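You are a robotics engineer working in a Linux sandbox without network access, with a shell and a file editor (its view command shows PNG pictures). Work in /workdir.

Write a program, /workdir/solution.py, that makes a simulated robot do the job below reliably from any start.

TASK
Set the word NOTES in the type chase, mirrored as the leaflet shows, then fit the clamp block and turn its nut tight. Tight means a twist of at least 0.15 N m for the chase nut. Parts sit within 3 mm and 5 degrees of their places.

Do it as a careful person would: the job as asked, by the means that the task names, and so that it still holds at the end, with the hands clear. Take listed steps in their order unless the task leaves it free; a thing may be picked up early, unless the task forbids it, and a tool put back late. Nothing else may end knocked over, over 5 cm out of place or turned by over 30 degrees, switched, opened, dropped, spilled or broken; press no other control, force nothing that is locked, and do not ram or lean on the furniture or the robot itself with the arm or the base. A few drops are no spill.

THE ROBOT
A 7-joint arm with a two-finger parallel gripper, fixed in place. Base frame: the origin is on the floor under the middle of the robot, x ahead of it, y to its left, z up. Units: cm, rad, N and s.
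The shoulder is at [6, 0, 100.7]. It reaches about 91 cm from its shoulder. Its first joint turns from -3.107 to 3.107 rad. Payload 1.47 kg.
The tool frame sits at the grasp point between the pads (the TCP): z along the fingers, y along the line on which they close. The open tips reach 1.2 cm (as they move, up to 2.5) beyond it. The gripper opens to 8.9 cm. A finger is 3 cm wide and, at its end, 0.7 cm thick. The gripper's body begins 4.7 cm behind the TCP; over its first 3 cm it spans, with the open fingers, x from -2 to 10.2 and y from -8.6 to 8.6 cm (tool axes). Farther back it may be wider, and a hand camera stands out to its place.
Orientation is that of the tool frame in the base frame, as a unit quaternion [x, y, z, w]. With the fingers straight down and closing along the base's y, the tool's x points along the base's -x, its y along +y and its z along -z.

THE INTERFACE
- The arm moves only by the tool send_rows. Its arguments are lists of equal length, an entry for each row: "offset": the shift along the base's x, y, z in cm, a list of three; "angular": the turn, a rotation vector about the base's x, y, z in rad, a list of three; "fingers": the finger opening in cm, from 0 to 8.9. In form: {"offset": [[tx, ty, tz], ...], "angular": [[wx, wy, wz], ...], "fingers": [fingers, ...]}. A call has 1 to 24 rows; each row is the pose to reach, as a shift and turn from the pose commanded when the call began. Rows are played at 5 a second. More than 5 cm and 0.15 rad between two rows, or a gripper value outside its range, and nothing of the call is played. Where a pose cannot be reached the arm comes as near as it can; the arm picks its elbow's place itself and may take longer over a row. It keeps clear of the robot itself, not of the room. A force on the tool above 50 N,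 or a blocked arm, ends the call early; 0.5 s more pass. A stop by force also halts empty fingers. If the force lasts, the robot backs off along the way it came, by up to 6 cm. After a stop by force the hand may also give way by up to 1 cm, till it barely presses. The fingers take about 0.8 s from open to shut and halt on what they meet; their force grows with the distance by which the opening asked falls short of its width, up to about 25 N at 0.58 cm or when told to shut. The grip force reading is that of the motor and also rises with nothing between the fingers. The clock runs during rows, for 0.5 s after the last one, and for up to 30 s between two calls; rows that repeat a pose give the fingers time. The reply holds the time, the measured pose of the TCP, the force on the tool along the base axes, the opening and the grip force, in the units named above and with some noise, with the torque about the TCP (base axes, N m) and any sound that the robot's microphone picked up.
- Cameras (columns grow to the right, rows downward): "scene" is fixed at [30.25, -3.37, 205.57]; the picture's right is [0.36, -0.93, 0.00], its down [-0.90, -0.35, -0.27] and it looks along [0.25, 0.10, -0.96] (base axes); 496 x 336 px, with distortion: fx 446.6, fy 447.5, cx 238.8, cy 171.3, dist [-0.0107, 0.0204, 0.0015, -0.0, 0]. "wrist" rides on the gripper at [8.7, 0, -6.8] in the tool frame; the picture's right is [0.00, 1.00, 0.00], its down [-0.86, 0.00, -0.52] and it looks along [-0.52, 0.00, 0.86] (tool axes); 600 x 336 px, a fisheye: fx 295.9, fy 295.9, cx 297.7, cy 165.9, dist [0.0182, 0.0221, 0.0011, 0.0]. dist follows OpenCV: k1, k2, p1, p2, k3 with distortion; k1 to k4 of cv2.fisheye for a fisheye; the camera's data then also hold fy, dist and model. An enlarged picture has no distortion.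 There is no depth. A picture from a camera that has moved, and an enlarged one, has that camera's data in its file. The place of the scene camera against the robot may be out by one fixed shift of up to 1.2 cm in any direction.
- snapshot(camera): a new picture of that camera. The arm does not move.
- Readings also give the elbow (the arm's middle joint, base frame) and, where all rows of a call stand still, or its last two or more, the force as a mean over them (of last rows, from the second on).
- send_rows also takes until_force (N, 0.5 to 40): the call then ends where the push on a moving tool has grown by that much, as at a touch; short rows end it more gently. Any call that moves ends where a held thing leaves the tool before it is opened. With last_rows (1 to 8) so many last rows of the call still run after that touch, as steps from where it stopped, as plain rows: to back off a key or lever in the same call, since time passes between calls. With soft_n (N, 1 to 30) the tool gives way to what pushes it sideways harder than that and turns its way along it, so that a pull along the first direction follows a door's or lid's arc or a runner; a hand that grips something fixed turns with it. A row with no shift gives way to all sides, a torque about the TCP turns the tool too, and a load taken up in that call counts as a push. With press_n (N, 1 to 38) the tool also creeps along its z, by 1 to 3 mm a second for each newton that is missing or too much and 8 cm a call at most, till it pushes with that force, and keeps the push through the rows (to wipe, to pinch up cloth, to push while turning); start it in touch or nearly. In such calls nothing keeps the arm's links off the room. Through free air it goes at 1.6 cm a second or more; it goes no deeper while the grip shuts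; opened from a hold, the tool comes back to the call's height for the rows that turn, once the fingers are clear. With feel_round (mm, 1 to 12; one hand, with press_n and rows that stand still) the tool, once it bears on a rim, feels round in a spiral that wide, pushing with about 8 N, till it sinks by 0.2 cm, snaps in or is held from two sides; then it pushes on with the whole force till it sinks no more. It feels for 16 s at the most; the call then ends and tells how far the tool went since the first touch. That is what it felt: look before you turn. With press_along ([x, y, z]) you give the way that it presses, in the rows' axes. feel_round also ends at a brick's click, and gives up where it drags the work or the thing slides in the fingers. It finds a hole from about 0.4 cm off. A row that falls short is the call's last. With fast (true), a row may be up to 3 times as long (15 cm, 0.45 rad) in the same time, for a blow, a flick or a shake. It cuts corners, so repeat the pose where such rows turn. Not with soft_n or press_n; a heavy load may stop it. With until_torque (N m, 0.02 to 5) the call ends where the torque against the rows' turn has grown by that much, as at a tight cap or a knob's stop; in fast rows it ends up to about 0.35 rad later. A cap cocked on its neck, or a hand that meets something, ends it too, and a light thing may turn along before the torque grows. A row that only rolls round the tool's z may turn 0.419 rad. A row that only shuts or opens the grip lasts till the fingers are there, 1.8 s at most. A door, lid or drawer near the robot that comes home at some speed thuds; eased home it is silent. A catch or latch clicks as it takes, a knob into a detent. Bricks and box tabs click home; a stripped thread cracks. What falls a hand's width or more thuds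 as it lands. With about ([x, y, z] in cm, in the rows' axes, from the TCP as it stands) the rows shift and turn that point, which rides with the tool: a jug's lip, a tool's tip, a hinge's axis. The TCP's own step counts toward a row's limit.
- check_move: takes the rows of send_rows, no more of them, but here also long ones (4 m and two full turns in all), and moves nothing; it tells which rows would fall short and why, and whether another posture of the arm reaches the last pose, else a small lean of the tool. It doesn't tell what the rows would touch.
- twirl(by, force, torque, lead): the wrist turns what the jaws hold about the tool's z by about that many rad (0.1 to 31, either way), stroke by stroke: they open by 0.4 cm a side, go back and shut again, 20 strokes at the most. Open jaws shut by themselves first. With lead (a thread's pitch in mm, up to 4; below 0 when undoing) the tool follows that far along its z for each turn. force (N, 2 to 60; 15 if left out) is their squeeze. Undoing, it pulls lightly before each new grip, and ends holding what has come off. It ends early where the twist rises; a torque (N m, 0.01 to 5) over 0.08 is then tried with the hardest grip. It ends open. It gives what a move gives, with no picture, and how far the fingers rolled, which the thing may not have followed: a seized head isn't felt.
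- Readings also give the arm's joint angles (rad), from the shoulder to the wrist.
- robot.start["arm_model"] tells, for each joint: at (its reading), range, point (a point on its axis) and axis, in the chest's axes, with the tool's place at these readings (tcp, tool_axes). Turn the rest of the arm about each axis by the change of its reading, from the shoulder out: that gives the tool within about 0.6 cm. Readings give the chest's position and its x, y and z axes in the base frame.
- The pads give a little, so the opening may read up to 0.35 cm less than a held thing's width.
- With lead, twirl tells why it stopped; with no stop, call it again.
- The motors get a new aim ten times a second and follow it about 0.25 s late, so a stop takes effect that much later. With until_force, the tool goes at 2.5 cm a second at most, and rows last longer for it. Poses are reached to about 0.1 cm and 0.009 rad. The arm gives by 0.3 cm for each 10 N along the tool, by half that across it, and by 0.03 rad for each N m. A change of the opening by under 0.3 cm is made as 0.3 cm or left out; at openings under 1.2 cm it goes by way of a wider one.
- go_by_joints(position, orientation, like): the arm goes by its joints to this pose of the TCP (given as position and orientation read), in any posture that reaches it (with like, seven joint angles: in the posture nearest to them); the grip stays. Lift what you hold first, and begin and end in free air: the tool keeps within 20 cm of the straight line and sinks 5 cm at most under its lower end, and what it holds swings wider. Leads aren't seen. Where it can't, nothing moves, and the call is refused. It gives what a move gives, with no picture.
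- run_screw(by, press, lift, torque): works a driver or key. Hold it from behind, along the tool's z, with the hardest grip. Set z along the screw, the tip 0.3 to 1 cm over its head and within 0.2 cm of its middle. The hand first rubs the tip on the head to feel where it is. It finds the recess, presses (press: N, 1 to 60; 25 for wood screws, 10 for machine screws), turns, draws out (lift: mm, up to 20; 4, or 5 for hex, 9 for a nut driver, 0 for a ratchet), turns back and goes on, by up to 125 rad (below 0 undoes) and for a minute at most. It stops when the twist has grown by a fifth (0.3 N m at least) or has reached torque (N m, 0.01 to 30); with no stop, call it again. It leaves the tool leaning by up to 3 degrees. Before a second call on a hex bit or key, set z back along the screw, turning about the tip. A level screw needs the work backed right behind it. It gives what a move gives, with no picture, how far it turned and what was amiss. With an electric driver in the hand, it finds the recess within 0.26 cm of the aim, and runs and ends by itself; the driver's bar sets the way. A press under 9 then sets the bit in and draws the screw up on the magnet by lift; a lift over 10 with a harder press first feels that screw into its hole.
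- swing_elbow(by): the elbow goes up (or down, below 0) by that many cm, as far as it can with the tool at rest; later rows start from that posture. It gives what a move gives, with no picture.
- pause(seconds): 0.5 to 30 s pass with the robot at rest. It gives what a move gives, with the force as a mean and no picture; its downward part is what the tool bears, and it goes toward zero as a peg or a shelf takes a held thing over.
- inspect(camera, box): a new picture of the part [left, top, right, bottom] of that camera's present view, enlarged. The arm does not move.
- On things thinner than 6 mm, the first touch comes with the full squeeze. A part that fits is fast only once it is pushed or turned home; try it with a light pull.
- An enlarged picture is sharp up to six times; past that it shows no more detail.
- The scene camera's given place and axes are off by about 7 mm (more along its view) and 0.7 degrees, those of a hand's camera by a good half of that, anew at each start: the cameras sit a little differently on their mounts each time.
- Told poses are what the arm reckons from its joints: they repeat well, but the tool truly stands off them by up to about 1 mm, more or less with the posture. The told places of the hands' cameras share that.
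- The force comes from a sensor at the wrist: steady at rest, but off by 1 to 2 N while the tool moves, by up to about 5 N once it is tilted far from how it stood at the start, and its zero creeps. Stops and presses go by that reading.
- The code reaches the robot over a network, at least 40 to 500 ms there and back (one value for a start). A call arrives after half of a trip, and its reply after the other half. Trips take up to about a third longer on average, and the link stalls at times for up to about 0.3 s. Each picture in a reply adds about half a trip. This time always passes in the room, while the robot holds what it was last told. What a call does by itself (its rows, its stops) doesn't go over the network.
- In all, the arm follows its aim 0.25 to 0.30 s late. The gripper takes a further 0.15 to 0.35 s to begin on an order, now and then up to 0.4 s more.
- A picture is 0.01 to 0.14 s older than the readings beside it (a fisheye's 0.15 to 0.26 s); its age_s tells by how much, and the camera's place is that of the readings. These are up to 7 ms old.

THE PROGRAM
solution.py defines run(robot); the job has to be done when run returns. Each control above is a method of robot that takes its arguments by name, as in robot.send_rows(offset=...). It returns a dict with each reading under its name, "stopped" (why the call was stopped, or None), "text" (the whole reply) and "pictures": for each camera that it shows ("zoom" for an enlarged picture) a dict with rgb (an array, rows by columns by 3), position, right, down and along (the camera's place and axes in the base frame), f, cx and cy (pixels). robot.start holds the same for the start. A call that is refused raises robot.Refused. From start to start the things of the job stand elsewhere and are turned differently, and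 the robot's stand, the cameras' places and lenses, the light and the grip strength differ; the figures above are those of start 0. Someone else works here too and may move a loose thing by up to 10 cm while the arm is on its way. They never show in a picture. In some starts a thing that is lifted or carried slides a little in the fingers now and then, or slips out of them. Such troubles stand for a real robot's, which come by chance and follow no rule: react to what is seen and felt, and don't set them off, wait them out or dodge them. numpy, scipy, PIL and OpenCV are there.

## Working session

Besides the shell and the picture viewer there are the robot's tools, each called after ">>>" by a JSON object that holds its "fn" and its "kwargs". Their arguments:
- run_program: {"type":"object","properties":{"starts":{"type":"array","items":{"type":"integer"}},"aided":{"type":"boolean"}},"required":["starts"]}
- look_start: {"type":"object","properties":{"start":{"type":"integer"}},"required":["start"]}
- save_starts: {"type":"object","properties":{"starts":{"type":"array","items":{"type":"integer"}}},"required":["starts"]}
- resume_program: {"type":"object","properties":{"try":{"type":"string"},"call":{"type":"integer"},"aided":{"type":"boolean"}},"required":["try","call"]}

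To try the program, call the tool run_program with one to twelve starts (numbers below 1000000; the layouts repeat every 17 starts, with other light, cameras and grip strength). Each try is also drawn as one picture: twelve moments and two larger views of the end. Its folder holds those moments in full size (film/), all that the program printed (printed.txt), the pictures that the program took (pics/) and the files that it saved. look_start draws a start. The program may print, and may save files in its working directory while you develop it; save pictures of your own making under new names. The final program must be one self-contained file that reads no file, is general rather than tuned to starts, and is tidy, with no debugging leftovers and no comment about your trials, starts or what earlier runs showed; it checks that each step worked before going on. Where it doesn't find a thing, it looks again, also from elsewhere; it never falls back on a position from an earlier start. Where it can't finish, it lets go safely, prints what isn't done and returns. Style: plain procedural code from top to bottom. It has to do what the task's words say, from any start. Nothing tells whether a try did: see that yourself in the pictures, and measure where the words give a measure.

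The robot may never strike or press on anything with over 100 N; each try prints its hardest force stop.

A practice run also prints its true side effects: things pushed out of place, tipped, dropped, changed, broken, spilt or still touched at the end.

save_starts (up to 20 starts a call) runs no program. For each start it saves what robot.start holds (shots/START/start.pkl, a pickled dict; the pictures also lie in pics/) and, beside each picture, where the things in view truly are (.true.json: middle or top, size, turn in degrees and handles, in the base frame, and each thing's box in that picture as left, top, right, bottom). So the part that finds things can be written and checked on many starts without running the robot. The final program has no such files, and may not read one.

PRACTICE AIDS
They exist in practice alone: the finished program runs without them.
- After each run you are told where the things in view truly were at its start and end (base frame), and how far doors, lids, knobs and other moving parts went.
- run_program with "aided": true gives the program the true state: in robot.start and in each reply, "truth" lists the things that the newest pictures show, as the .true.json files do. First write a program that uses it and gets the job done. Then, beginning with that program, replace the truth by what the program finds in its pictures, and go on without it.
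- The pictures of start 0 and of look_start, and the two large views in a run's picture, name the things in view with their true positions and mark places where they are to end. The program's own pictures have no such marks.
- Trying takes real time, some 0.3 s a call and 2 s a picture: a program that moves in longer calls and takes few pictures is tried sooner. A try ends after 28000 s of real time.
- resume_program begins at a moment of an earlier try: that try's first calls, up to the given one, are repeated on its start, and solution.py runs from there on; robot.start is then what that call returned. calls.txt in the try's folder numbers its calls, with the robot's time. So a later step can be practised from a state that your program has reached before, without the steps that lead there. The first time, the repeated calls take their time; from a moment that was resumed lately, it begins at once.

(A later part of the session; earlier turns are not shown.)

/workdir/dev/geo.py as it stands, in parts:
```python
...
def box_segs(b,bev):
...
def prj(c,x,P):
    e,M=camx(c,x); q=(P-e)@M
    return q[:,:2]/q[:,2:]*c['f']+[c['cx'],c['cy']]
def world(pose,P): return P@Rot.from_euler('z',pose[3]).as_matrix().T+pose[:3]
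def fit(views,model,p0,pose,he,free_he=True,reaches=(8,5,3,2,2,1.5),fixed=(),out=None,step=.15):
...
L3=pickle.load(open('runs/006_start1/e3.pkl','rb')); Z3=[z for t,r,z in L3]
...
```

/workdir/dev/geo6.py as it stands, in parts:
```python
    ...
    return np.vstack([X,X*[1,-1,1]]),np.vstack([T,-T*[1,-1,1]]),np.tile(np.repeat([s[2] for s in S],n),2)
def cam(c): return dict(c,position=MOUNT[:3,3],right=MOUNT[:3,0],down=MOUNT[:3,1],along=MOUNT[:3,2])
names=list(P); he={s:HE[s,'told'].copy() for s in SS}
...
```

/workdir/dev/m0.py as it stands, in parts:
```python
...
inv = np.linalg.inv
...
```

View /workdir/pics/a.png

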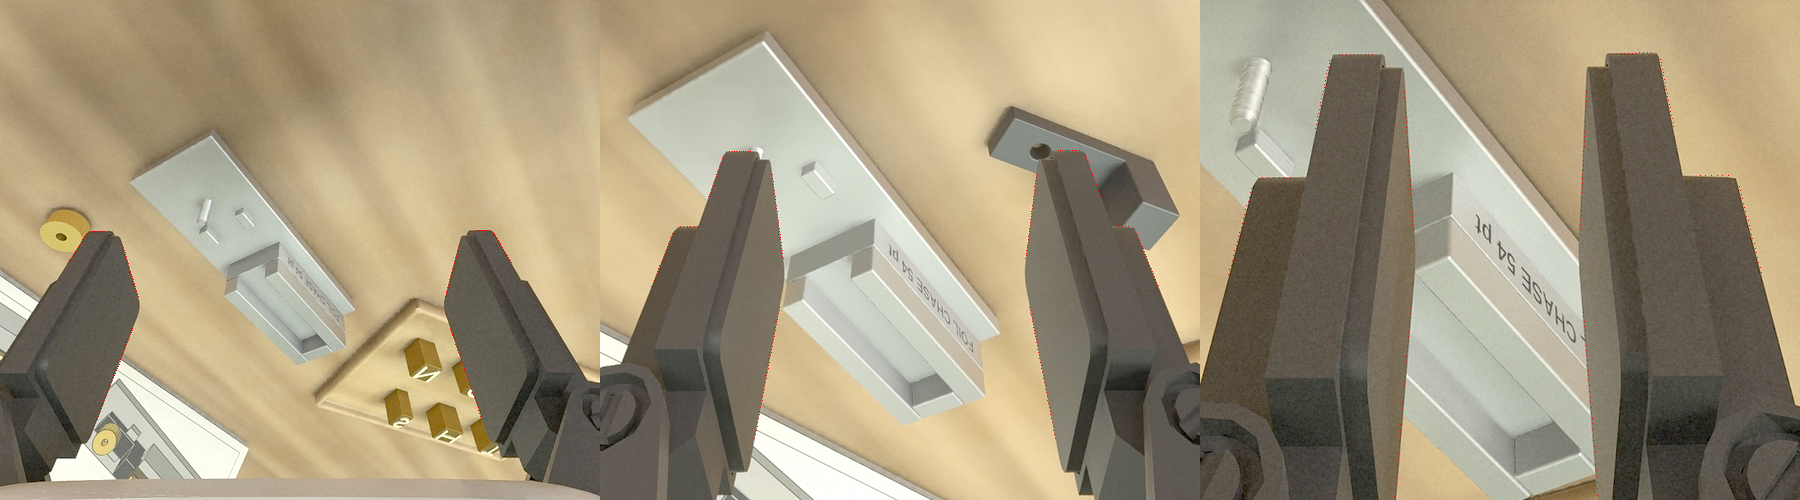

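```bash
cd /workdir; cat > dev/geo7.py <<'E'
from geo import *
he=np.array([0.271,-0.203,0.282,*np.radians([-.384,-.149,-.085])])
PL=dict(N=(63.1, 21.2), O=(64.0, 26.1), M=(65, 31), E=(65.9, 35.9), T=(72, 32.2), H=(71, 27.3), S=(70.1, 22.4))
G={}; ims=[]
for t,r,c in L3:
    if t in PL:
        def letter(p):
            B=[(-p['w']/2,p['w']/2,-p['d']/2,p['d']/2,0,2.2)]
            return box_segs(B[0],0),B
        V=[c]+[c2 for t2,r2,c2 in L3 if t2==t+'side']
        w0=dict(S=1.2,E=1.4,T=1.55,O=1.83,N=1.7,M=2.2,H=1.97)[t]
        print(t); p,pose,_=fit(V,letter,dict(w=w0,d=1.9),np.array([*PL[t],74.5,np.radians(-101)]),he,free_he=False,reaches=(8,5,3,2),step=.05,fixed=('d',) if len(V)==1 else ())
        k=200; u,v=np.meshgrid(np.arange(480),np.arange(480)); X=np.stack([(u-239.5)/k,-(v-239.5)/k,0*u+2.3],-1).reshape(-1,3)
        uv=prj(c,he,world(pose,X)).astype('f4').reshape(480,480,2); im=cv2.remap(c['rgb'],uv[...,0],uv[...,1],cv2.INTER_CUBIC)
        m=im[...,2]>150; n,lab,st,_=cv2.connectedComponentsWithStats(m.astype('u1')); 
        j=max([i for i in range(1,n) if st[i,0]>5 and st[i,1]>5 and st[i,0]+st[i,2]<475],key=lambda i:st[i,4]); m=lab==j
        print('   glyph x',(st[j,0]-240)/k,(st[j,0]+st[j,2]-240)/k,'y',(240-st[j,1])/k,(240-st[j,1]-st[j,3])/k,'stroke',2*np.percentile(cv2.distanceTransform(m.astype('u1'),2,5)[m],99)/k)
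        if t in 'EMN': print('   ',[(round((x-239.5)/k,2),round((239.5-y)/k,2)) for x,y in cv2.approxPolyDP(cv2.findContours(m.astype('u1'),0,1)[0][0],3,True)[:,0].tolist()])
        G[t]=m; im=im[:,:,::-1].copy(); im[40::40,::2]=(255,0,0); im[::2,40::40]=(255,0,0); ims.append(im)
pickle.dump(G,open('dev/glyphs.pkl','wb'))
cv2.imwrite('pics/a.png',np.hstack([ims[i] for i in (0,1,6)]))
E
python3 dev/geo7.py | grep -v '^\['| cut -c1-330 | sed 's/ he .*//'
```

```text
N
med 0.05740784738519179 pose [63.061 21.159 73.956 -1.766] -101.156090719674
{'w': 1.734, 'd': 1.9}
   glyph x -0.73 0.735 y 0.795 -0.755 stroke 0.28470266
    [(0.73, 0.79), (0.5, 0.79), (0.5, 0.74), (0.46, 0.74), (-0.49, -0.39), (-0.5, 0.78), (-0.73, 0.78), (-0.72, -0.75), (-0.51, -0.75), (-0.49, -0.7), (-0.46, -0.71), (0.49, 0.42), (0.5, -0.74), (0.73, -0.74)]
O
med 0.04708740975305417 pose [64.011 26.077 73.986 -1.763] -101.02054471126168
{'w': 1.846, 'd': 1.9}
   glyph x -0.82 0.795 y 0.785 -0.755 stroke 0.23196895
M
med 0.03733134757332302 pose [64.953 30.978 73.971 -1.764] -101.06859204933686
{'w': 2.208, 'd': 1.9}
   glyph x -1.005 0.975 y 0.785 -0.755 stroke 0.26165897
    [(-1.0, 0.78), (-0.99, -0.75), (-0.77, -0.74), (-0.76, 0.44), (-0.02, -0.48), (0.01, -0.47), (0.73, 0.44), (0.74, -0.75), (0.97, -0.74), (0.96, 0.78), (0.75, 0.78), (0.73, 0.7), (0.68, 0.74), (-0.01, -0.12), (-0.71, 0.74), (-0.77, 0.7), (-0.78, 0.78)]
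E
med 0.3203629161456645 pose [65.963 35.927 74.6   -1.764] -101.08861711999486
{'w': 1.341, 'd': 1.846}
   glyph x -0.525 0.57 y 0.735 -0.755 stroke 0.23
    [(0.56, 0.73), (-0.52, 0.72), (-0.52, 0.51), (0.35, 0.51), (0.34, 0.1), (-0.35, 0.09), (-0.34, -0.12), (0.34, -0.12), (0.35, -0.53), (-0.51, -0.53), (-0.52, -0.75), (0.56, -0.75)]
T
med 0.18123376484399817 pose [71.897 32.215 74.154 -1.764] -101.08857985523562
{'w': 1.526, 'd': 1.9}
   glyph x -0.655 0.63 y 0.815 -0.715 stroke 0.24
H
med 0.185609578272144 pose [70.877 27.388 73.988 -1.763] -100.99064622140097
{'w': 2.003, 'd': 1.9}
   glyph x -0.86 0.91 y 0.905 -0.64 stroke 0.24575195
S
med 0.4792288791014322 pose [70.041 22.37  74.299 -1.764] -101.07826196390565
{'w': 1.295, 'd': 1.871}
   glyph x -0.495 0.48 y 0.745 -0.76 stroke 0.22575197
```

View /workdir/pics/a.png

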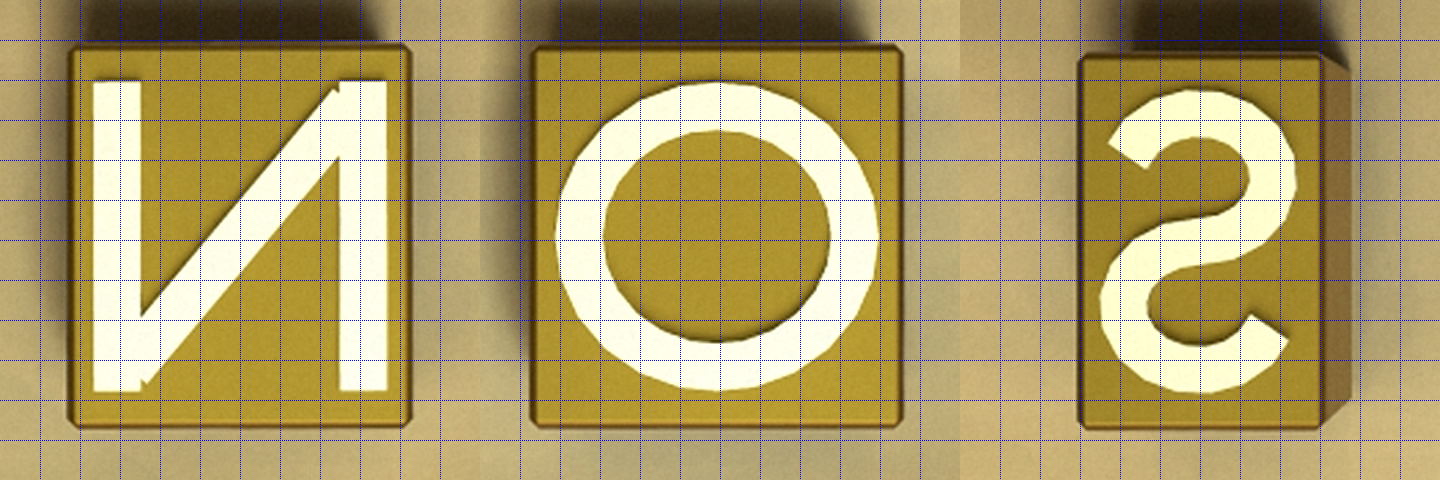

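```bash
cd /workdir; mkdir -p src; cat > src/a_head.py <<'E'
"""Sets NOTES in the type chase, fits the clamp block and tightens its nut.

Units are cm, rad and N. A pose is a 4 x 4 matrix. Every part is found in the pictures of the
hand camera by laying the edges of a small model of it over them.

The chase's frame lies on the table under its middle, x running from the closed end to the stud.
Types and block have their x along the chase's when they sit in it, and their origin underneath.
"""
from types import SimpleNamespace

import cv2
import numpy as np
from numpy.linalg import inv, norm
from scipy.ndimage import gaussian_filter1d
from scipy.spatial.transform import Rotation

WORD = "NOTES"

TYPE_WIDTH = dict(N=1.68, O=1.81, T=1.55, E=1.36, S=1.22, M=2.17, H=1.97)
TYPE_DEPTH, TYPE_HEIGHT, GLYPH_TOP = 1.87, 2.2, 2.3
CHANNEL_END, CHANNEL_FLOOR, CHANNEL_TOP = -7.5, 2.2, 3.4
PLATE_TOP, STUD_X, STUD_TOP = 0.8, 4.95, 2.73
BLOCK_FACE, BLOCK_HEAD, BLOCK_WIDTH, BLOCK_HEIGHT = -3.1, 1.6, 1.89, 2.8
TONGUE_TOP, HOLE_X = 0.6, 1.5
NUT_RADIUS, NUT_HEIGHT = 1.245, 1.4
TIP = 2.5  # from the TCP to the finger tips at small openings


# ---------------------------------------------------------------- geometry

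def frame(place=(0, 0, 0), turn=(0, 0, 0)):
    pose = np.eye(4)
    pose[:3, :3] = Rotation.from_rotvec(turn).as_matrix()
    pose[:3, 3] = place
    return pose


def flat(place, yaw):
    return frame(place, (0, 0, yaw))


def apply(pose, points):
    return np.asarray(points, float) @ pose[:3, :3].T + pose[:3, 3]


def turn_of(pose):
    return Rotation.from_matrix(pose[:3, :3]).as_rotvec()


def wrap(angle):
    return (angle + np.pi) % (2 * np.pi) - np.pi


def yaw_of(pose):
    """The heading of a part or of the hand, read from its y axis."""
    return np.arctan2(-pose[0, 1], pose[1, 1])


def hand_at(place, yaw, tilt=0.0):
    """The hand pointing down; a tilt above zero makes its camera look down more steeply."""
    return flat(place, yaw) @ frame(turn=(0, np.pi + tilt, 0))


def corners(box):
    return np.array([(x, y, z) for x in box[0:2] for y in box[2:4] for z in box[4:6]], float)


MOUNT = frame((8.655, 0, -6.648), (0, -0.5434, 0)) @ flat((0, 0, 0), np.pi / 2)

E
cat > src/b_models.py <<'E'

# ---------------------------------------------------------------- models of the parts

def edge(start, end, facing, facing_too=None, bright=(0, 0, 0), spacing=0.1):
    """Points along an edge, each with its tangent, the two faces that show it and its bright side."""
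    start, end = np.array(start, float), np.array(end, float)
    count = max(1, round(norm(end - start) / spacing))
    points = start + (np.arange(count)[:, None] + 0.5) / count * (end - start)
    rest = np.r_[(end - start) / norm(end - start), facing,
                 facing if facing_too is None else facing_too, bright]
    return np.hstack([points, np.tile(rest, (count, 1))])


def box_edges(box, bevel, spacing=0.1):
    middle = corners(box).mean(0)
    half = corners(box).max(0) - middle
    sides = [sign * axis for axis in np.eye(3) for sign in (-1, 1)]
    edges = []
    for face in sides:
        for side in sides:
            if face @ side == 0:
                at = middle + face * half + side * (half - bevel)
                along = np.cross(face, side) * (half - bevel)
                edges.append(edge(at - along, at + along, face, face + side, spacing=spacing))
    return edges


def loop_edges(loop, z, bright=0, facing=(0, 0, 1), spacing=0.1):
    """The edges of a closed level outline; bright is 1 if its left side is the brighter one."""
    return [edge((*a, z), (*b, z), facing, None, bright * np.array([a[1] - b[1], b[0] - a[0], 0]), spacing)
            for a, b in zip(loop, np.roll(loop, -1, axis=0))]


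def arc(middle, radii, start=0, end=360, count=37):
    angles = np.radians(np.linspace(start, end, count))
    return np.array(middle) + np.stack([np.cos(angles), np.sin(angles)], 1) * radii


def circle(x, radius, count=24):
    return arc((x, 0), radius / np.cos(np.pi / count), count=count + 1)[:-1]


def model(name, boxes, edges):
    rows = np.vstack(edges)
    return SimpleNamespace(name=name, boxes=boxes, points=rows[:, 0:3], tangent=rows[:, 3:6],
                           facing=rows[:, 6:12].reshape(-1, 2, 3), bright=rows[:, 12:15])


def glyph_strokes(letter):
    """The middle lines of a letter as its type shows it, that is mirrored."""
    bow = arc((0, 0.319), (0.378, 0.319), 150, -72)
    return dict(
        N=[[(-0.6, -0.75), (-0.6, 0.75)], [(0.6, -0.75), (0.6, 0.75)], [(-0.54, -0.64), (0.54, 0.64)]],
        O=[arc((0, 0), (0.675, 0.6375), 0, 380, 77)],
        T=[[(-0.65, 0.6375), (0.65, 0.6375)], [(0, -0.75), (0, 0.75)]],
        E=[[(0.44, -0.75), (0.44, 0.75)], [(-0.55, 0.6375), (0.5, 0.6375)], [(-0.37, 0), (0.5, 0)],
           [(-0.55, -0.6375), (0.5, -0.6375)]],
        S=[np.vstack([bow, -bow[::-1]])],
        M=[[(-0.85, -0.75), (-0.85, 0.75)], [(0.85, -0.75), (0.85, 0.75)],
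           [(-0.77, 0.64), (0.04, -0.36)], [(0.77, 0.64), (-0.04, -0.36)]],
        H=[[(-0.75, -0.75), (-0.75, 0.75)], [(0.75, -0.75), (0.75, 0.75)], [(-0.75, 0), (0.75, 0)]],
    )[letter]


def glyph_mask(letter):
    """The glyph at 100 px a cm, in 301 x 301 px, columns along x and rows along y."""
    mask = np.zeros((1204, 1204), np.uint8)
    for stroke in map(np.array, glyph_strokes(letter)):
        along = np.gradient(stroke, axis=0)
        across = along[:, ::-1] * (1, -1) / norm(along, axis=1)[:, None] * 0.1115
        for k in range(len(stroke) - 1):
            piece = np.vstack([(stroke + across)[k:k + 2], (stroke - across)[k:k + 2][::-1]])
            cv2.fillConvexPoly(mask, np.round(piece * 400 + 601.5).astype(np.int32), 255)
    return mask


def type_model(letter):
    half = TYPE_WIDTH[letter] / 2
    body = (-half, half, -TYPE_DEPTH / 2, TYPE_DEPTH / 2, 0, TYPE_HEIGHT)
    mask = glyph_mask(letter)
    edges = box_edges(body, 0.02, 0.14)
    for contour in cv2.findContours(mask, cv2.RETR_LIST, cv2.CHAIN_APPROX_NONE)[0]:
        loop = (cv2.approxPolyDP(contour, 1.5, True)[:, 0] - 601.5) / 400
        edges += loop_edges(loop, GLYPH_TOP, -1, spacing=0.07)
    part = model("type " + letter, [body], edges)
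    part.letter = letter
    part.glyph = cv2.resize(mask, (301, 301), interpolation=cv2.INTER_AREA) / np.float32(255)
    return part


def chase_model():
    boxes = [(-8.5, 8.5, -3, 3, 0, PLATE_TOP), (-8.5, 0.1, -2, 2, PLATE_TOP, CHANNEL_FLOOR),
             (-8.5, 0.1, 1, 2, CHANNEL_FLOOR, CHANNEL_TOP), (-8.5, 0.1, -2, -1, CHANNEL_FLOOR, CHANNEL_TOP),
             (-8.5, CHANNEL_END, -1, 1, CHANNEL_FLOOR, CHANNEL_TOP),
             (2.2, 3.6, 1.04, 1.66, PLATE_TOP, 1.38), (2.2, 3.6, -1.66, -1.04, PLATE_TOP, 1.38)]
    edges = [e for box in boxes for e in box_edges(box, 0.07, 0.2) if e[:, 2].max() > box[4] + 0.1]
    edges += loop_edges(circle(STUD_X, 0.19, 12), STUD_TOP)
    return model("chase", boxes + [(STUD_X - 0.3, STUD_X + 0.3, -0.3, 0.3, 0, STUD_TOP)], edges)


def block_model():
    half = BLOCK_WIDTH / 2
    head = (BLOCK_FACE, BLOCK_FACE + BLOCK_HEAD, -half, half, 0, BLOCK_HEIGHT)
    tongue = (BLOCK_FACE + 0.1, -BLOCK_FACE, -half, half, 0, TONGUE_TOP)
    edges = box_edges(head, 0.04) + [e[e[:, 0] > head[1]] for e in box_edges(tongue, 0.02)]
    edges += loop_edges(circle(HOLE_X, 0.37), TONGUE_TOP)
    return model("clamp block", [head, tongue], edges)


def nut_model():
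    rim = circle(0, NUT_RADIUS, 48)
    edges = loop_edges(rim, NUT_HEIGHT) + loop_edges(circle(0, 0.325), NUT_HEIGHT, -1)
    edges += [edge((*a, 0.3), (*b, 0.3), (*(a + b), 0)) for a, b in zip(rim, np.roll(rim, -1, axis=0))]
    return model("nut", [(-0.9, 0.9, -0.9, 0.9, 0, NUT_HEIGHT), (-1.2, 1.2, -0.4, 0.4, 0.3, NUT_HEIGHT),
                         (-0.4, 0.4, -1.2, 1.2, 0.3, NUT_HEIGHT)], edges)


def tip_of(opening):
    """How far the finger tips stand beyond the TCP; they swing on an arc."""
    return np.interp(opening, (1.9, 3.3, 4.5, 6.0, 7.5, 8.9), (TIP + 0.04, 2.49, 2.375, 2.135, 1.76, 1.25))


def finger_model(opening):
    """Both fingers, with the origin between their tips."""
    boxes, edges = [], []
    for side in (-1, 1):
        pad, back, rib = (side * (opening / 2 + d) for d in (0.006, 0.705, 1.4))
        to_camera = (1, -side, -1)
        edges += [edge(a, b, to_camera, None, bright, 0.05) for a, b, bright in (
            ((1.6, back, -0.22), (1.6, back, -1.2), (0, side, 0)),
            ((1.6, back - side * 0.4, -0.12), (1.6, back - side * 0.08, -0.12), (0, 0, 1)),
            ((-1, pad, 0), (1, pad, 0), (0, -side, 0)),
            ((-1.466, pad, -3.1), (-1.466, pad, -0.7), (0, -side, 0)),
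            ((0.8, rib, -1.2), (0.8, rib, -2.2), (0, side, 0)),
            ((0.8, rib - side * 0.35, -1.024), (0.8, rib - side * 0.08, -1.024), (0, 0, 1)))]
        boxes += [(-1.7, 1.75, *sorted((pad - side * 0.12, back + side * 0.15)), -7, 0.12),
                  (-1, 1, *sorted((pad, rib + side * 0.15)), -4, -0.9),
                  (-1.7, 1.9, *sorted((pad, rib + side * 3)), -8, -3.3)]
    fingers = model("fingers", [], edges)
    fingers.shade = boxes + [(-3, 4.2, -7, 7, -14, -7)]
    return fingers


TYPES = {letter: type_model(letter) for letter in TYPE_WIDTH}
CHASE, BLOCK, NUT = chase_model(), block_model(), nut_model()

E
cat > src/c_fit.py <<'E'

# ---------------------------------------------------------------- laying a model over a picture

def project(picture, points):
    """The pixels of points given in the base frame."""
    x, y, z = np.moveaxis(apply(inv(picture.eye), points), -1, 0)
    if picture.fisheye is None:
        scale = 1 / np.maximum(z, 1e-3)
    else:
        radius = np.hypot(x, y) + 1e-9
        angle = np.arctan2(radius, z)
        scale = angle * np.polyval([*picture.fisheye[::-1], 1], np.minimum(angle, 1.5) ** 2) / radius
    return np.stack([x, y], -1) * (picture.f * scale)[..., None] + picture.centre


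def hidden(points, eye, boxes):
    """Which points one of the boxes hides from the eye."""
    covered = np.zeros(len(points), bool)
    rays = eye - points + 1e-9
    for box in boxes:
        near = (np.array(box[0::2]) + 0.06 - points) / rays
        far = (np.array(box[1::2]) - 0.06 - points) / rays
        covered |= np.minimum(near, far).max(1).clip(0) < np.maximum(near, far).min(1).clip(max=1)
    return covered


def in_sight(picture, points, others=()):
    """Which points lie in the picture, behind neither the hand nor another part."""
    pixels = project(picture, points)
    seen = ((pixels > 4) & (pixels < np.array(picture.tone.shape[1::-1]) - 5)).all(1)
    for boxes, pose in picture.shades + [(part.boxes, pose) for part, pose in others]:
        back = inv(pose)
        seen &= ~hidden(apply(back, points), apply(back, picture.eye[:3, 3]), boxes)
    return seen


def visible_edges(part, pose, picture, others):
    """The model points in view, their pixels, and the unit normals of their edges in the picture."""
    eye = apply(inv(pose), picture.eye[:3, 3])
    faced = (np.einsum("nkj,nj->nk", part.facing, eye - part.points) > 0).any(1)
    index = np.flatnonzero(faced & ~hidden(part.points, eye, part.boxes))
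    index = index[in_sight(picture, apply(pose, part.points[index]), others)]
    pixels, ahead, aside = (project(picture, apply(pose, part.points[index] + 0.01 * shift))
                            for shift in (0, part.tangent[index], part.bright[index]))
    normals = (ahead - pixels)[:, ::-1] * (1, -1)
    normals /= norm(normals, axis=1)[:, None] + 1e-12
    normals *= np.where(((aside - pixels) * normals).sum(1) < 0, -1, 1)[:, None]
    return index, pixels, normals


def px_per_cm(picture, pose):
    return picture.f / norm(picture.eye[:3, 3] - pose[:3, 3])


def edge_offsets(picture, pixels, normals, one_way, reach):
    """For each point, how many px along its normal the best edge within reach lies (nan: none)."""
    steps = np.arange(-np.ceil(reach) - 3, np.ceil(reach) + 3.1, 0.5)
    sideways = normals[:, None, None, ::-1] * (1, -1) * np.arange(-2, 3)[:, None]
    grid = (pixels[:, None, None] + steps[:, None, None] * normals[:, None, None] + sideways).astype(np.float32)
    grid = grid.reshape(len(pixels), -1, 2)
    profile = cv2.remap(picture.tone, grid, None, cv2.INTER_CUBIC, borderMode=cv2.BORDER_REPLICATE)
    slope = 2 * gaussian_filter1d(profile.reshape(len(pixels), len(steps), 5, 3).mean(2), 1.4, axis=1, order=1)
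    strength = norm(slope, axis=2) * ((slope.sum(2) > 0) | ~one_way[:, None])
    before, at, after = strength[:, :-2], strength[:, 1:-1], strength[:, 2:]
    peak = (at > before) & (at >= after) & (at > picture.faint) & (abs(steps[1:-1]) <= reach)
    merit = peak * np.sqrt(at) * np.exp(-2 * (steps[1:-1] / reach) ** 2)
    best = np.arange(len(pixels)), merit.argmax(1)
    fine = 0.25 * (before[best] - after[best]) / np.minimum(before[best] - 2 * at[best] + after[best], -1e-6)
    return np.where(merit[best] > 0, steps[1:-1][best[1]] + fine, np.nan)


def fit(part, pose, picture, slack, reaches=(0.12, 0.08, 0.05, 0.035, 0.035), others=()):
    """Draws the pose onto the picture's edges. Gives it, and the share of edge points that are met.

    slack is how far the pose may be off: three shifts and three turns along the part's own axes.
    """
    scale = px_per_cm(picture, pose)
    start, twist, share = pose, np.zeros(6), 0.0
    firmness = 1 / np.maximum(slack, 1e-5) ** 2
    for reach in reaches:
        reach = max(reach * scale, 1.5)
        index, pixels, normals = visible_edges(part, pose, picture, others)
        if len(index) < 25:
            return start, 0.0
        offsets = edge_offsets(picture, pixels, normals, part.bright[index].any(1), reach)
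        nudged = [project(picture, apply(pose @ frame(d[:3], d[3:]), part.points[index])) for d in 1e-3 * np.eye(6)]
        jacobian = np.stack([((p - pixels) * normals).sum(1) * 1e3 for p in nudged], 1)
        found = np.isfinite(offsets)
        jacobian, offsets, step = jacobian[found], offsets[found], np.zeros(6)
        for _ in range(6):
            weights = 0.3 / (1 + ((offsets - jacobian @ step) / (0.3 * reach)) ** 2)
            step = np.linalg.solve(jacobian.T * weights @ jacobian + np.diag(firmness),
                                   jacobian.T * weights @ offsets - firmness * twist)
        twist += step
        pose = start @ frame(twist[:3], twist[3:])
        share = (abs(offsets - jacobian @ step) < max(0.025 * scale, 1.0)).sum() / len(index)
    return pose, share


def slide(part, poses, picture, span, step, axes=(0, 1), others=()):
    """Of the poses, each shifted by up to span along two of its axes, the one that meets most edges."""
    blur = max(0.6 * step * px_per_cm(picture, poses[0]), 0.8)
    smooth = cv2.GaussianBlur(picture.tone, (0, 0), blur)
    gx, gy = (cv2.Sobel(smooth, cv2.CV_32F, k, 1 - k) * (blur / 8) for k in (1, 0))
    tensor = np.dstack([(gx * gx).sum(2), 2 * (gx * gy).sum(2), (gy * gy).sum(2)])
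    line = np.arange(-span, span + step / 2, step)
    shifts = np.stack(np.meshgrid(line, line), -1).reshape(-1, 2) @ np.eye(3)[list(axes)]
    best, best_merit = poses[0], -1.0
    for pose in poses:
        index, pixels, normals = visible_edges(part, pose, picture, others)
        if len(index) < 25:
            continue
        some = slice(None, None, len(index) // 250 + 1)
        index, pixels, (nx, ny) = index[some], pixels[some], normals[some].T
        rates = np.stack([project(picture, apply(pose, part.points[index] + axis)) - pixels for axis in np.eye(3) / 10])
        grid = (pixels + np.tensordot(shifts * 10, rates, 1)).astype(np.float32)
        seen = cv2.remap(tensor, grid, None, cv2.INTER_LINEAR)
        across = np.einsum("snk,nk->sn", seen, np.stack([nx * nx, nx * ny, ny * ny], 1).astype(np.float32))
        strength = np.sqrt(np.maximum(3 * across - 2 * (seen[..., 0] + seen[..., 2]), 0))
        merit = (strength / (strength + 6)).mean(1)
        if merit.max() > best_merit:
            best, best_merit = pose @ frame(shifts[merit.argmax()]), merit.max()
    return best


def as_picture(data, correction=None):
    """A camera's reply made ready for use; correction is what the hand camera's place is off by."""
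    told = frame(data["position"])
    told[:3, :3] = Rotation.from_matrix(np.stack([data["right"], data["down"], data["along"]], 1)).as_matrix()
    tone = 16 * np.sqrt(data["rgb"].astype(np.float32))
    grain = np.median(abs(np.diff(cv2.blur(tone, (2, 5)), axis=1)))
    return SimpleNamespace(
        rgb=data["rgb"], tone=tone, faint=2.5 + 3 * grain, f=data["f"], centre=np.array([data["cx"], data["cy"]]),
        fisheye=data["dist"] if data.get("model") == "fisheye" else None, shades=[],
        told=told, eye=told if correction is None else told @ correction, hand=told @ inv(MOUNT))

E
cat > dev/t1.py <<'E'
import pickle,time
exec(''.join(open('src/'+f).read() for f in ('a_head.py','b_models.py','c_fit.py')))
np.set_printoptions(precision=3,suppress=True,linewidth=200)
def draw(pic,items,others=(),gamma=1):
    im=(255*(pic.rgb[:,:,::-1]/255.)**gamma).astype('u1').copy()
    for part,pose in items:
        for q in visible_edges(part,pose,pic,others)[1]: cv2.circle(im,tuple(np.round(q*8).astype(int)),5,(0,0,255),-1,shift=3)
    return im
def shaded(pic,g):
    pic.shades=[(finger_model(g).shade,pic.hand@frame((0,0,tip_of(g))))]; return pic
if __name__=='__main__':
  print(MOUNT)
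  HE=pickle.load(open('dev/he.pkl','rb'))
  for s in (1,2,12,14,8):
    L=pickle.load(open(f'runs/007_start{s}/e4.pkl','rb')); t=L['truth']['type chase']; h=HE[s,'told']
    print(s,'BA',h[:3],np.degrees(h[3:]))
    pit=[]
    for k in (0,1,4):
        pic=shaded(as_picture(L['chase'][k]),8.9); t0=time.time()
        p0=flat((*t['centre'][:2],74),np.radians(t['yaw']))
        p=slide(CHASE,[p0@flat((0,0,z),a) for a in (-.02,0,.02) for z in (-.5,0,.5)],pic,1,.08)
        p,sh=fit(CHASE,p,pic,(1,1,1,.02,.02,.05),(.2,.15,.1,.07,.05,.04,.035))
        up=pic.hand[:3,:3].T@p[:3,2]; pit.append(up[0]); print('   ',k,np.degrees(up[:2]),round(sh,2),round(pic.faint,1),round(time.time()-t0,2))
    corr=frame(turn=(np.mean([pit[0],pit[2]]),0,0))
    for k in (0,2,3):
        c=L['fing'][k]; pic=as_picture(c,corr); F=finger_model(c['grip']); nom=pic.hand@frame((0,0,tip_of(c['grip'])))
        p=slide(F,[nom@frame((0,0,z)) for z in (-.6,-.3,0,.3,.6)],pic,.9,.06)
        p,sh=fit(F,p,pic,(1,1,1,.02,0,.02),(.15,.1,.07,.05,.035,.035))
        c2=inv(pic.told)@nom@inv(p)@pic.eye; print('   f',k,c2[:3,3],np.degrees(turn_of(c2)),round(sh,2))
  G=pickle.load(open('dev/glyphs.pkl','rb')); ims=[]
  L3=pickle.load(open('runs/006_start1/e3.pkl','rb')); he=frame([0.271,-0.203,0.282],np.radians([-.384,-.149,-.085]))
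  PL=dict(N=(63.1, 21.2), O=(64.0, 26.1), M=(65, 31), E=(65.9, 35.9), T=(72, 32.2), H=(71, 27.3), S=(70.1, 22.4))
  for t,r,c in L3:
    if t[0] in PL:
        pic=as_picture(c,he); P=TYPES[t[0]]; p=slide(P,[flat((*PL[t[0]],74.5),np.radians(-101))],pic,.4,.04); p,sh=fit(P,p,pic,(1,1,1,0,0,.1)); print(t,p[:3,3],round(sh,2)); ims.append(draw(pic,[(P,p)])[130:470,130:470])
  cv2.imwrite('pics/a.png',np.vstack([np.hstack(ims[:5]),np.hstack(ims[5:]+[ims[0]*0])]))
E
python3 dev/t1.py
```

```text
[[ 0.    -0.856 -0.517  8.655]
 [ 1.     0.     0.     0.   ]
 [ 0.    -0.517  0.856 -6.648]
 [ 0.     0.     0.     1.   ]]
1 BA [ 0.288 -0.199  0.268] [-0.476 -0.077 -0.204]
    0 [-0.369 -0.52 ] 0.76 4.1 0.38
    1 [-0.317 -0.607] 0.79 4.1 0.35
    4 [-0.986 -0.581] 0.71 4.1 0.3
   f 0 [ 0.273 -0.261  0.326] [-0.677 -0.146 -0.084] 0.97
   f 2 [ 0.276 -0.263  0.298] [-0.677 -0.173 -0.072] 0.99
   f 3 [ 0.274 -0.258  0.323] [-0.677 -0.169 -0.073] 0.99
2 BA [ 0.309  0.067 -0.38 ] [-0.169 -0.088  0.318]
    0 [ 0.12 -0.16] 0.77 4.1 0.34
    1 [ 0.161 -0.271] 0.77 4.1 0.33
    4 [-0.221  0.344] 0.81 4.2 0.29
   f 0 [ 0.279  0.057 -0.374] [-0.05  -0.041  0.089] 0.97
   f 2 [ 0.278  0.059 -0.392] [-0.05  -0.048  0.106] 0.97
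   f 3 [ 0.276  0.062 -0.392] [-0.05  -0.044  0.105] 0.99
12 BA [0.015 0.078 0.052] [ 0.311 -0.25   0.134]
    0 [ 0.616 -0.561] 0.73 3.6 0.26
    1 [ 0.629 -0.639] 0.77 3.6 0.26
    4 [0.261 0.059] 0.78 3.7 0.27
   f 0 [-0.009  0.109 -0.01 ] [ 0.439 -0.213  0.111] 0.97
   f 2 [-0.001  0.112 -0.009] [ 0.439 -0.26   0.124] 0.97
   f 3 [-0.008  0.114 -0.005] [ 0.439 -0.237  0.111] 0.99
14 BA [ 0.238 -0.1   -0.525] [ 0.127 -0.226 -0.376]
    0 [ 0.258 -0.326] 0.61 4.2 0.28
    1 [ 0.486 -0.771] 0.69 4.1 0.33
    4 [ 0.094 -0.085] 0.65 4.1 0.35
   f 0 [ 0.219 -0.118 -0.505] [ 0.176 -0.192 -0.404] 0.97
   f 2 [ 0.219 -0.11  -0.5  ] [ 0.176 -0.216 -0.468] 0.99
   f 3 [ 0.22  -0.106 -0.495] [ 0.176 -0.228 -0.477] 0.99
8 BA [0.105 0.067 0.303] [-0.066  0.06   0.278]
    0 [-0.167  0.138] 0.78 4.6 0.34
    1 [ 0.12  -0.334] 0.82 4.5 0.35
    4 [-1.018 -0.285] 0.74 4.6 0.34
   f 0 [ 0.086 -0.032  0.361] [-0.593  0.031  0.267] 0.97
   f 2 [ 0.093 -0.044  0.365] [-0.593 -0.016  0.276] 0.97
   f 3 [ 0.089 -0.043  0.365] [-0.593  0.     0.279] 0.99
N [63.084 21.158 74.471] 1.0
O [64.034 26.089 74.486] 1.0
M [64.977 30.992 74.468] 0.99
E [65.947 35.91  74.507] 1.0
Eside [65.973 35.934 74.6  ] 1.0
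T [71.95  32.199 74.333] 1.0
H [70.995 27.285 74.488] 1.0
S [70.034 22.36  74.471] 0.98
Sside [70.075 22.505 74.565] 0.91
```

View /workdir/pics/a.png

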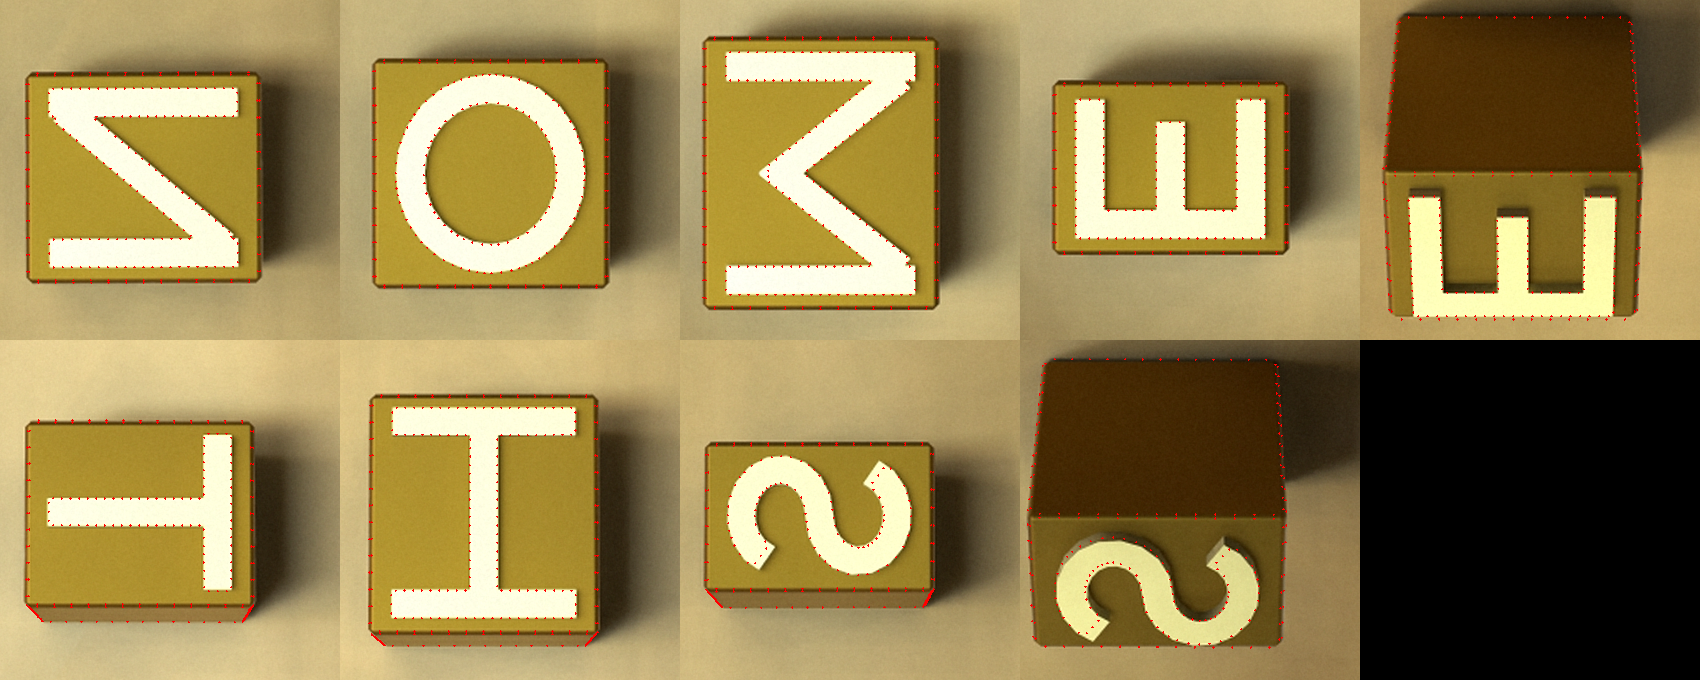

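```bash
cd /workdir; sed -i 's/T=\[\[(-0.65, 0.6375), (0.65, 0.6375)\]/T=[[(-0.635, 0.6375), (0.635, 0.6375)]/' src/b_models.py; cat > dev/t2.py <<'E'
from t1 import *
HE=pickle.load(open('dev/he.pkl','rb'))
for s in (1,2,12,14,8):
    L=pickle.load(open(f'runs/007_start{s}/e4.pkl','rb')); t=L['truth']['type chase']; h=HE[s,'told']
    print(s,'BA',h[:3],np.degrees(h[3:]))
    c=L['fing'][2]; pic=as_picture(c); F=finger_model(c['grip']); nom=pic.hand@frame((0,0,tip_of(c['grip'])))
    p=slide(F,[nom@frame((0,0,z)) for z in (-.6,-.3,0,.3,.6)],pic,.9,.06)
    p,sh=fit(F,p,pic,(1,1,1,.02,0,.02),(.15,.1,.07,.05,.035,.035))
    corr=inv(pic.told)@nom@inv(p)@pic.eye; Q=[]
    for k in (0,1,4,3,6):
        pic=shaded(as_picture(L['chase'][k],corr),8.9)
        p0=flat((*t['centre'][:2],74),np.radians(t['yaw']))
        p=slide(CHASE,[p0@flat((0,0,z),a) for a in (-.02,0,.02) for z in (-.3,0,.3)],pic,.6,.06)
        p,sh=fit(CHASE,p,pic,(1,1,1,0,0,.05),(.2,.15,.1,.07,.05,.04,.035)); Q.append((p,pic))
        print('   ',k,(inv(p0)@p)[:3,3],np.degrees(yaw_of(inv(p0)@p)).round(2),round(sh,2))
    (a,pa),(b,pb)=Q[0],Q[2]
    print('   pitch',np.degrees((a[:3,3]-b[:3,3])@pa.hand[:3,0]/(2*(pa.hand[2,3]-TIP-a[2,3]-2))))
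E
python3 dev/t2.py
```

```text
1 BA [ 0.288 -0.199  0.268] [-0.476 -0.077 -0.204]
    0 [-0.074 -0.044  0.048] -0.08 0.72
    1 [-0.116 -0.061 -0.134] -0.12 0.75
    4 [ 0.134  0.051 -0.05 ] -0.1 0.8
    3 [ 0.007 -0.077 -0.047] -0.3 0.86
    6 [ 0.13  -0.032 -0.074] -0.01 0.86
   pitch 0.6329177777128432
2 BA [ 0.309  0.067 -0.38 ] [-0.169 -0.088  0.318]
    0 [-0.1   -0.027  0.005] 0.24 0.76
    1 [-0.103 -0.022 -0.02 ] 0.21 0.76
    4 [ 0.012 -0.018 -0.023] 0.31 0.77
    3 [-0.084 -0.051 -0.006] 0.14 0.88
    6 [-0.005 -0.044 -0.028] 0.29 0.84
   pitch 0.3414823799157437
12 BA [0.015 0.078 0.052] [ 0.311 -0.25   0.134]
    0 [-0.028  0.034  0.097] 0.09 0.71
    1 [0.008 0.025 0.185] 0.07 0.75
    4 [0.012 0.068 0.21 ] 0.28 0.68
    3 [-0.024  0.085  0.063] 0.15 0.83
    6 [-0.064  0.102  0.052] 0.1 0.83
   pitch 0.12334993511761415
14 BA [ 0.238 -0.1   -0.525] [ 0.127 -0.226 -0.376]
    0 [0.049 0.001 0.089] 0.12 0.6
    1 [ 0.041 -0.041  0.102] 0.06 0.64
    4 [ 0.003 -0.013 -0.03 ] 0.09 0.69
    3 [0.064 0.001 0.027] 0.09 0.85
    6 [ 0.04   0.043 -0.026] 0.12 0.83
   pitch -0.13792403375137707
8 BA [0.105 0.067 0.303] [-0.066  0.06   0.278]
    0 [-0.056 -0.045  0.124] -0.1 0.77
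    1 [-0.112 -0.037  0.1  ] -0.09 0.76
    4 [0.036 0.052 0.177] -0.08 0.76
    3 [-0.062 -0.009  0.078] -0.1 0.85
    6 [-0.042  0.049  0.074] -0.03 0.83
   pitch 0.2787834848361841
```

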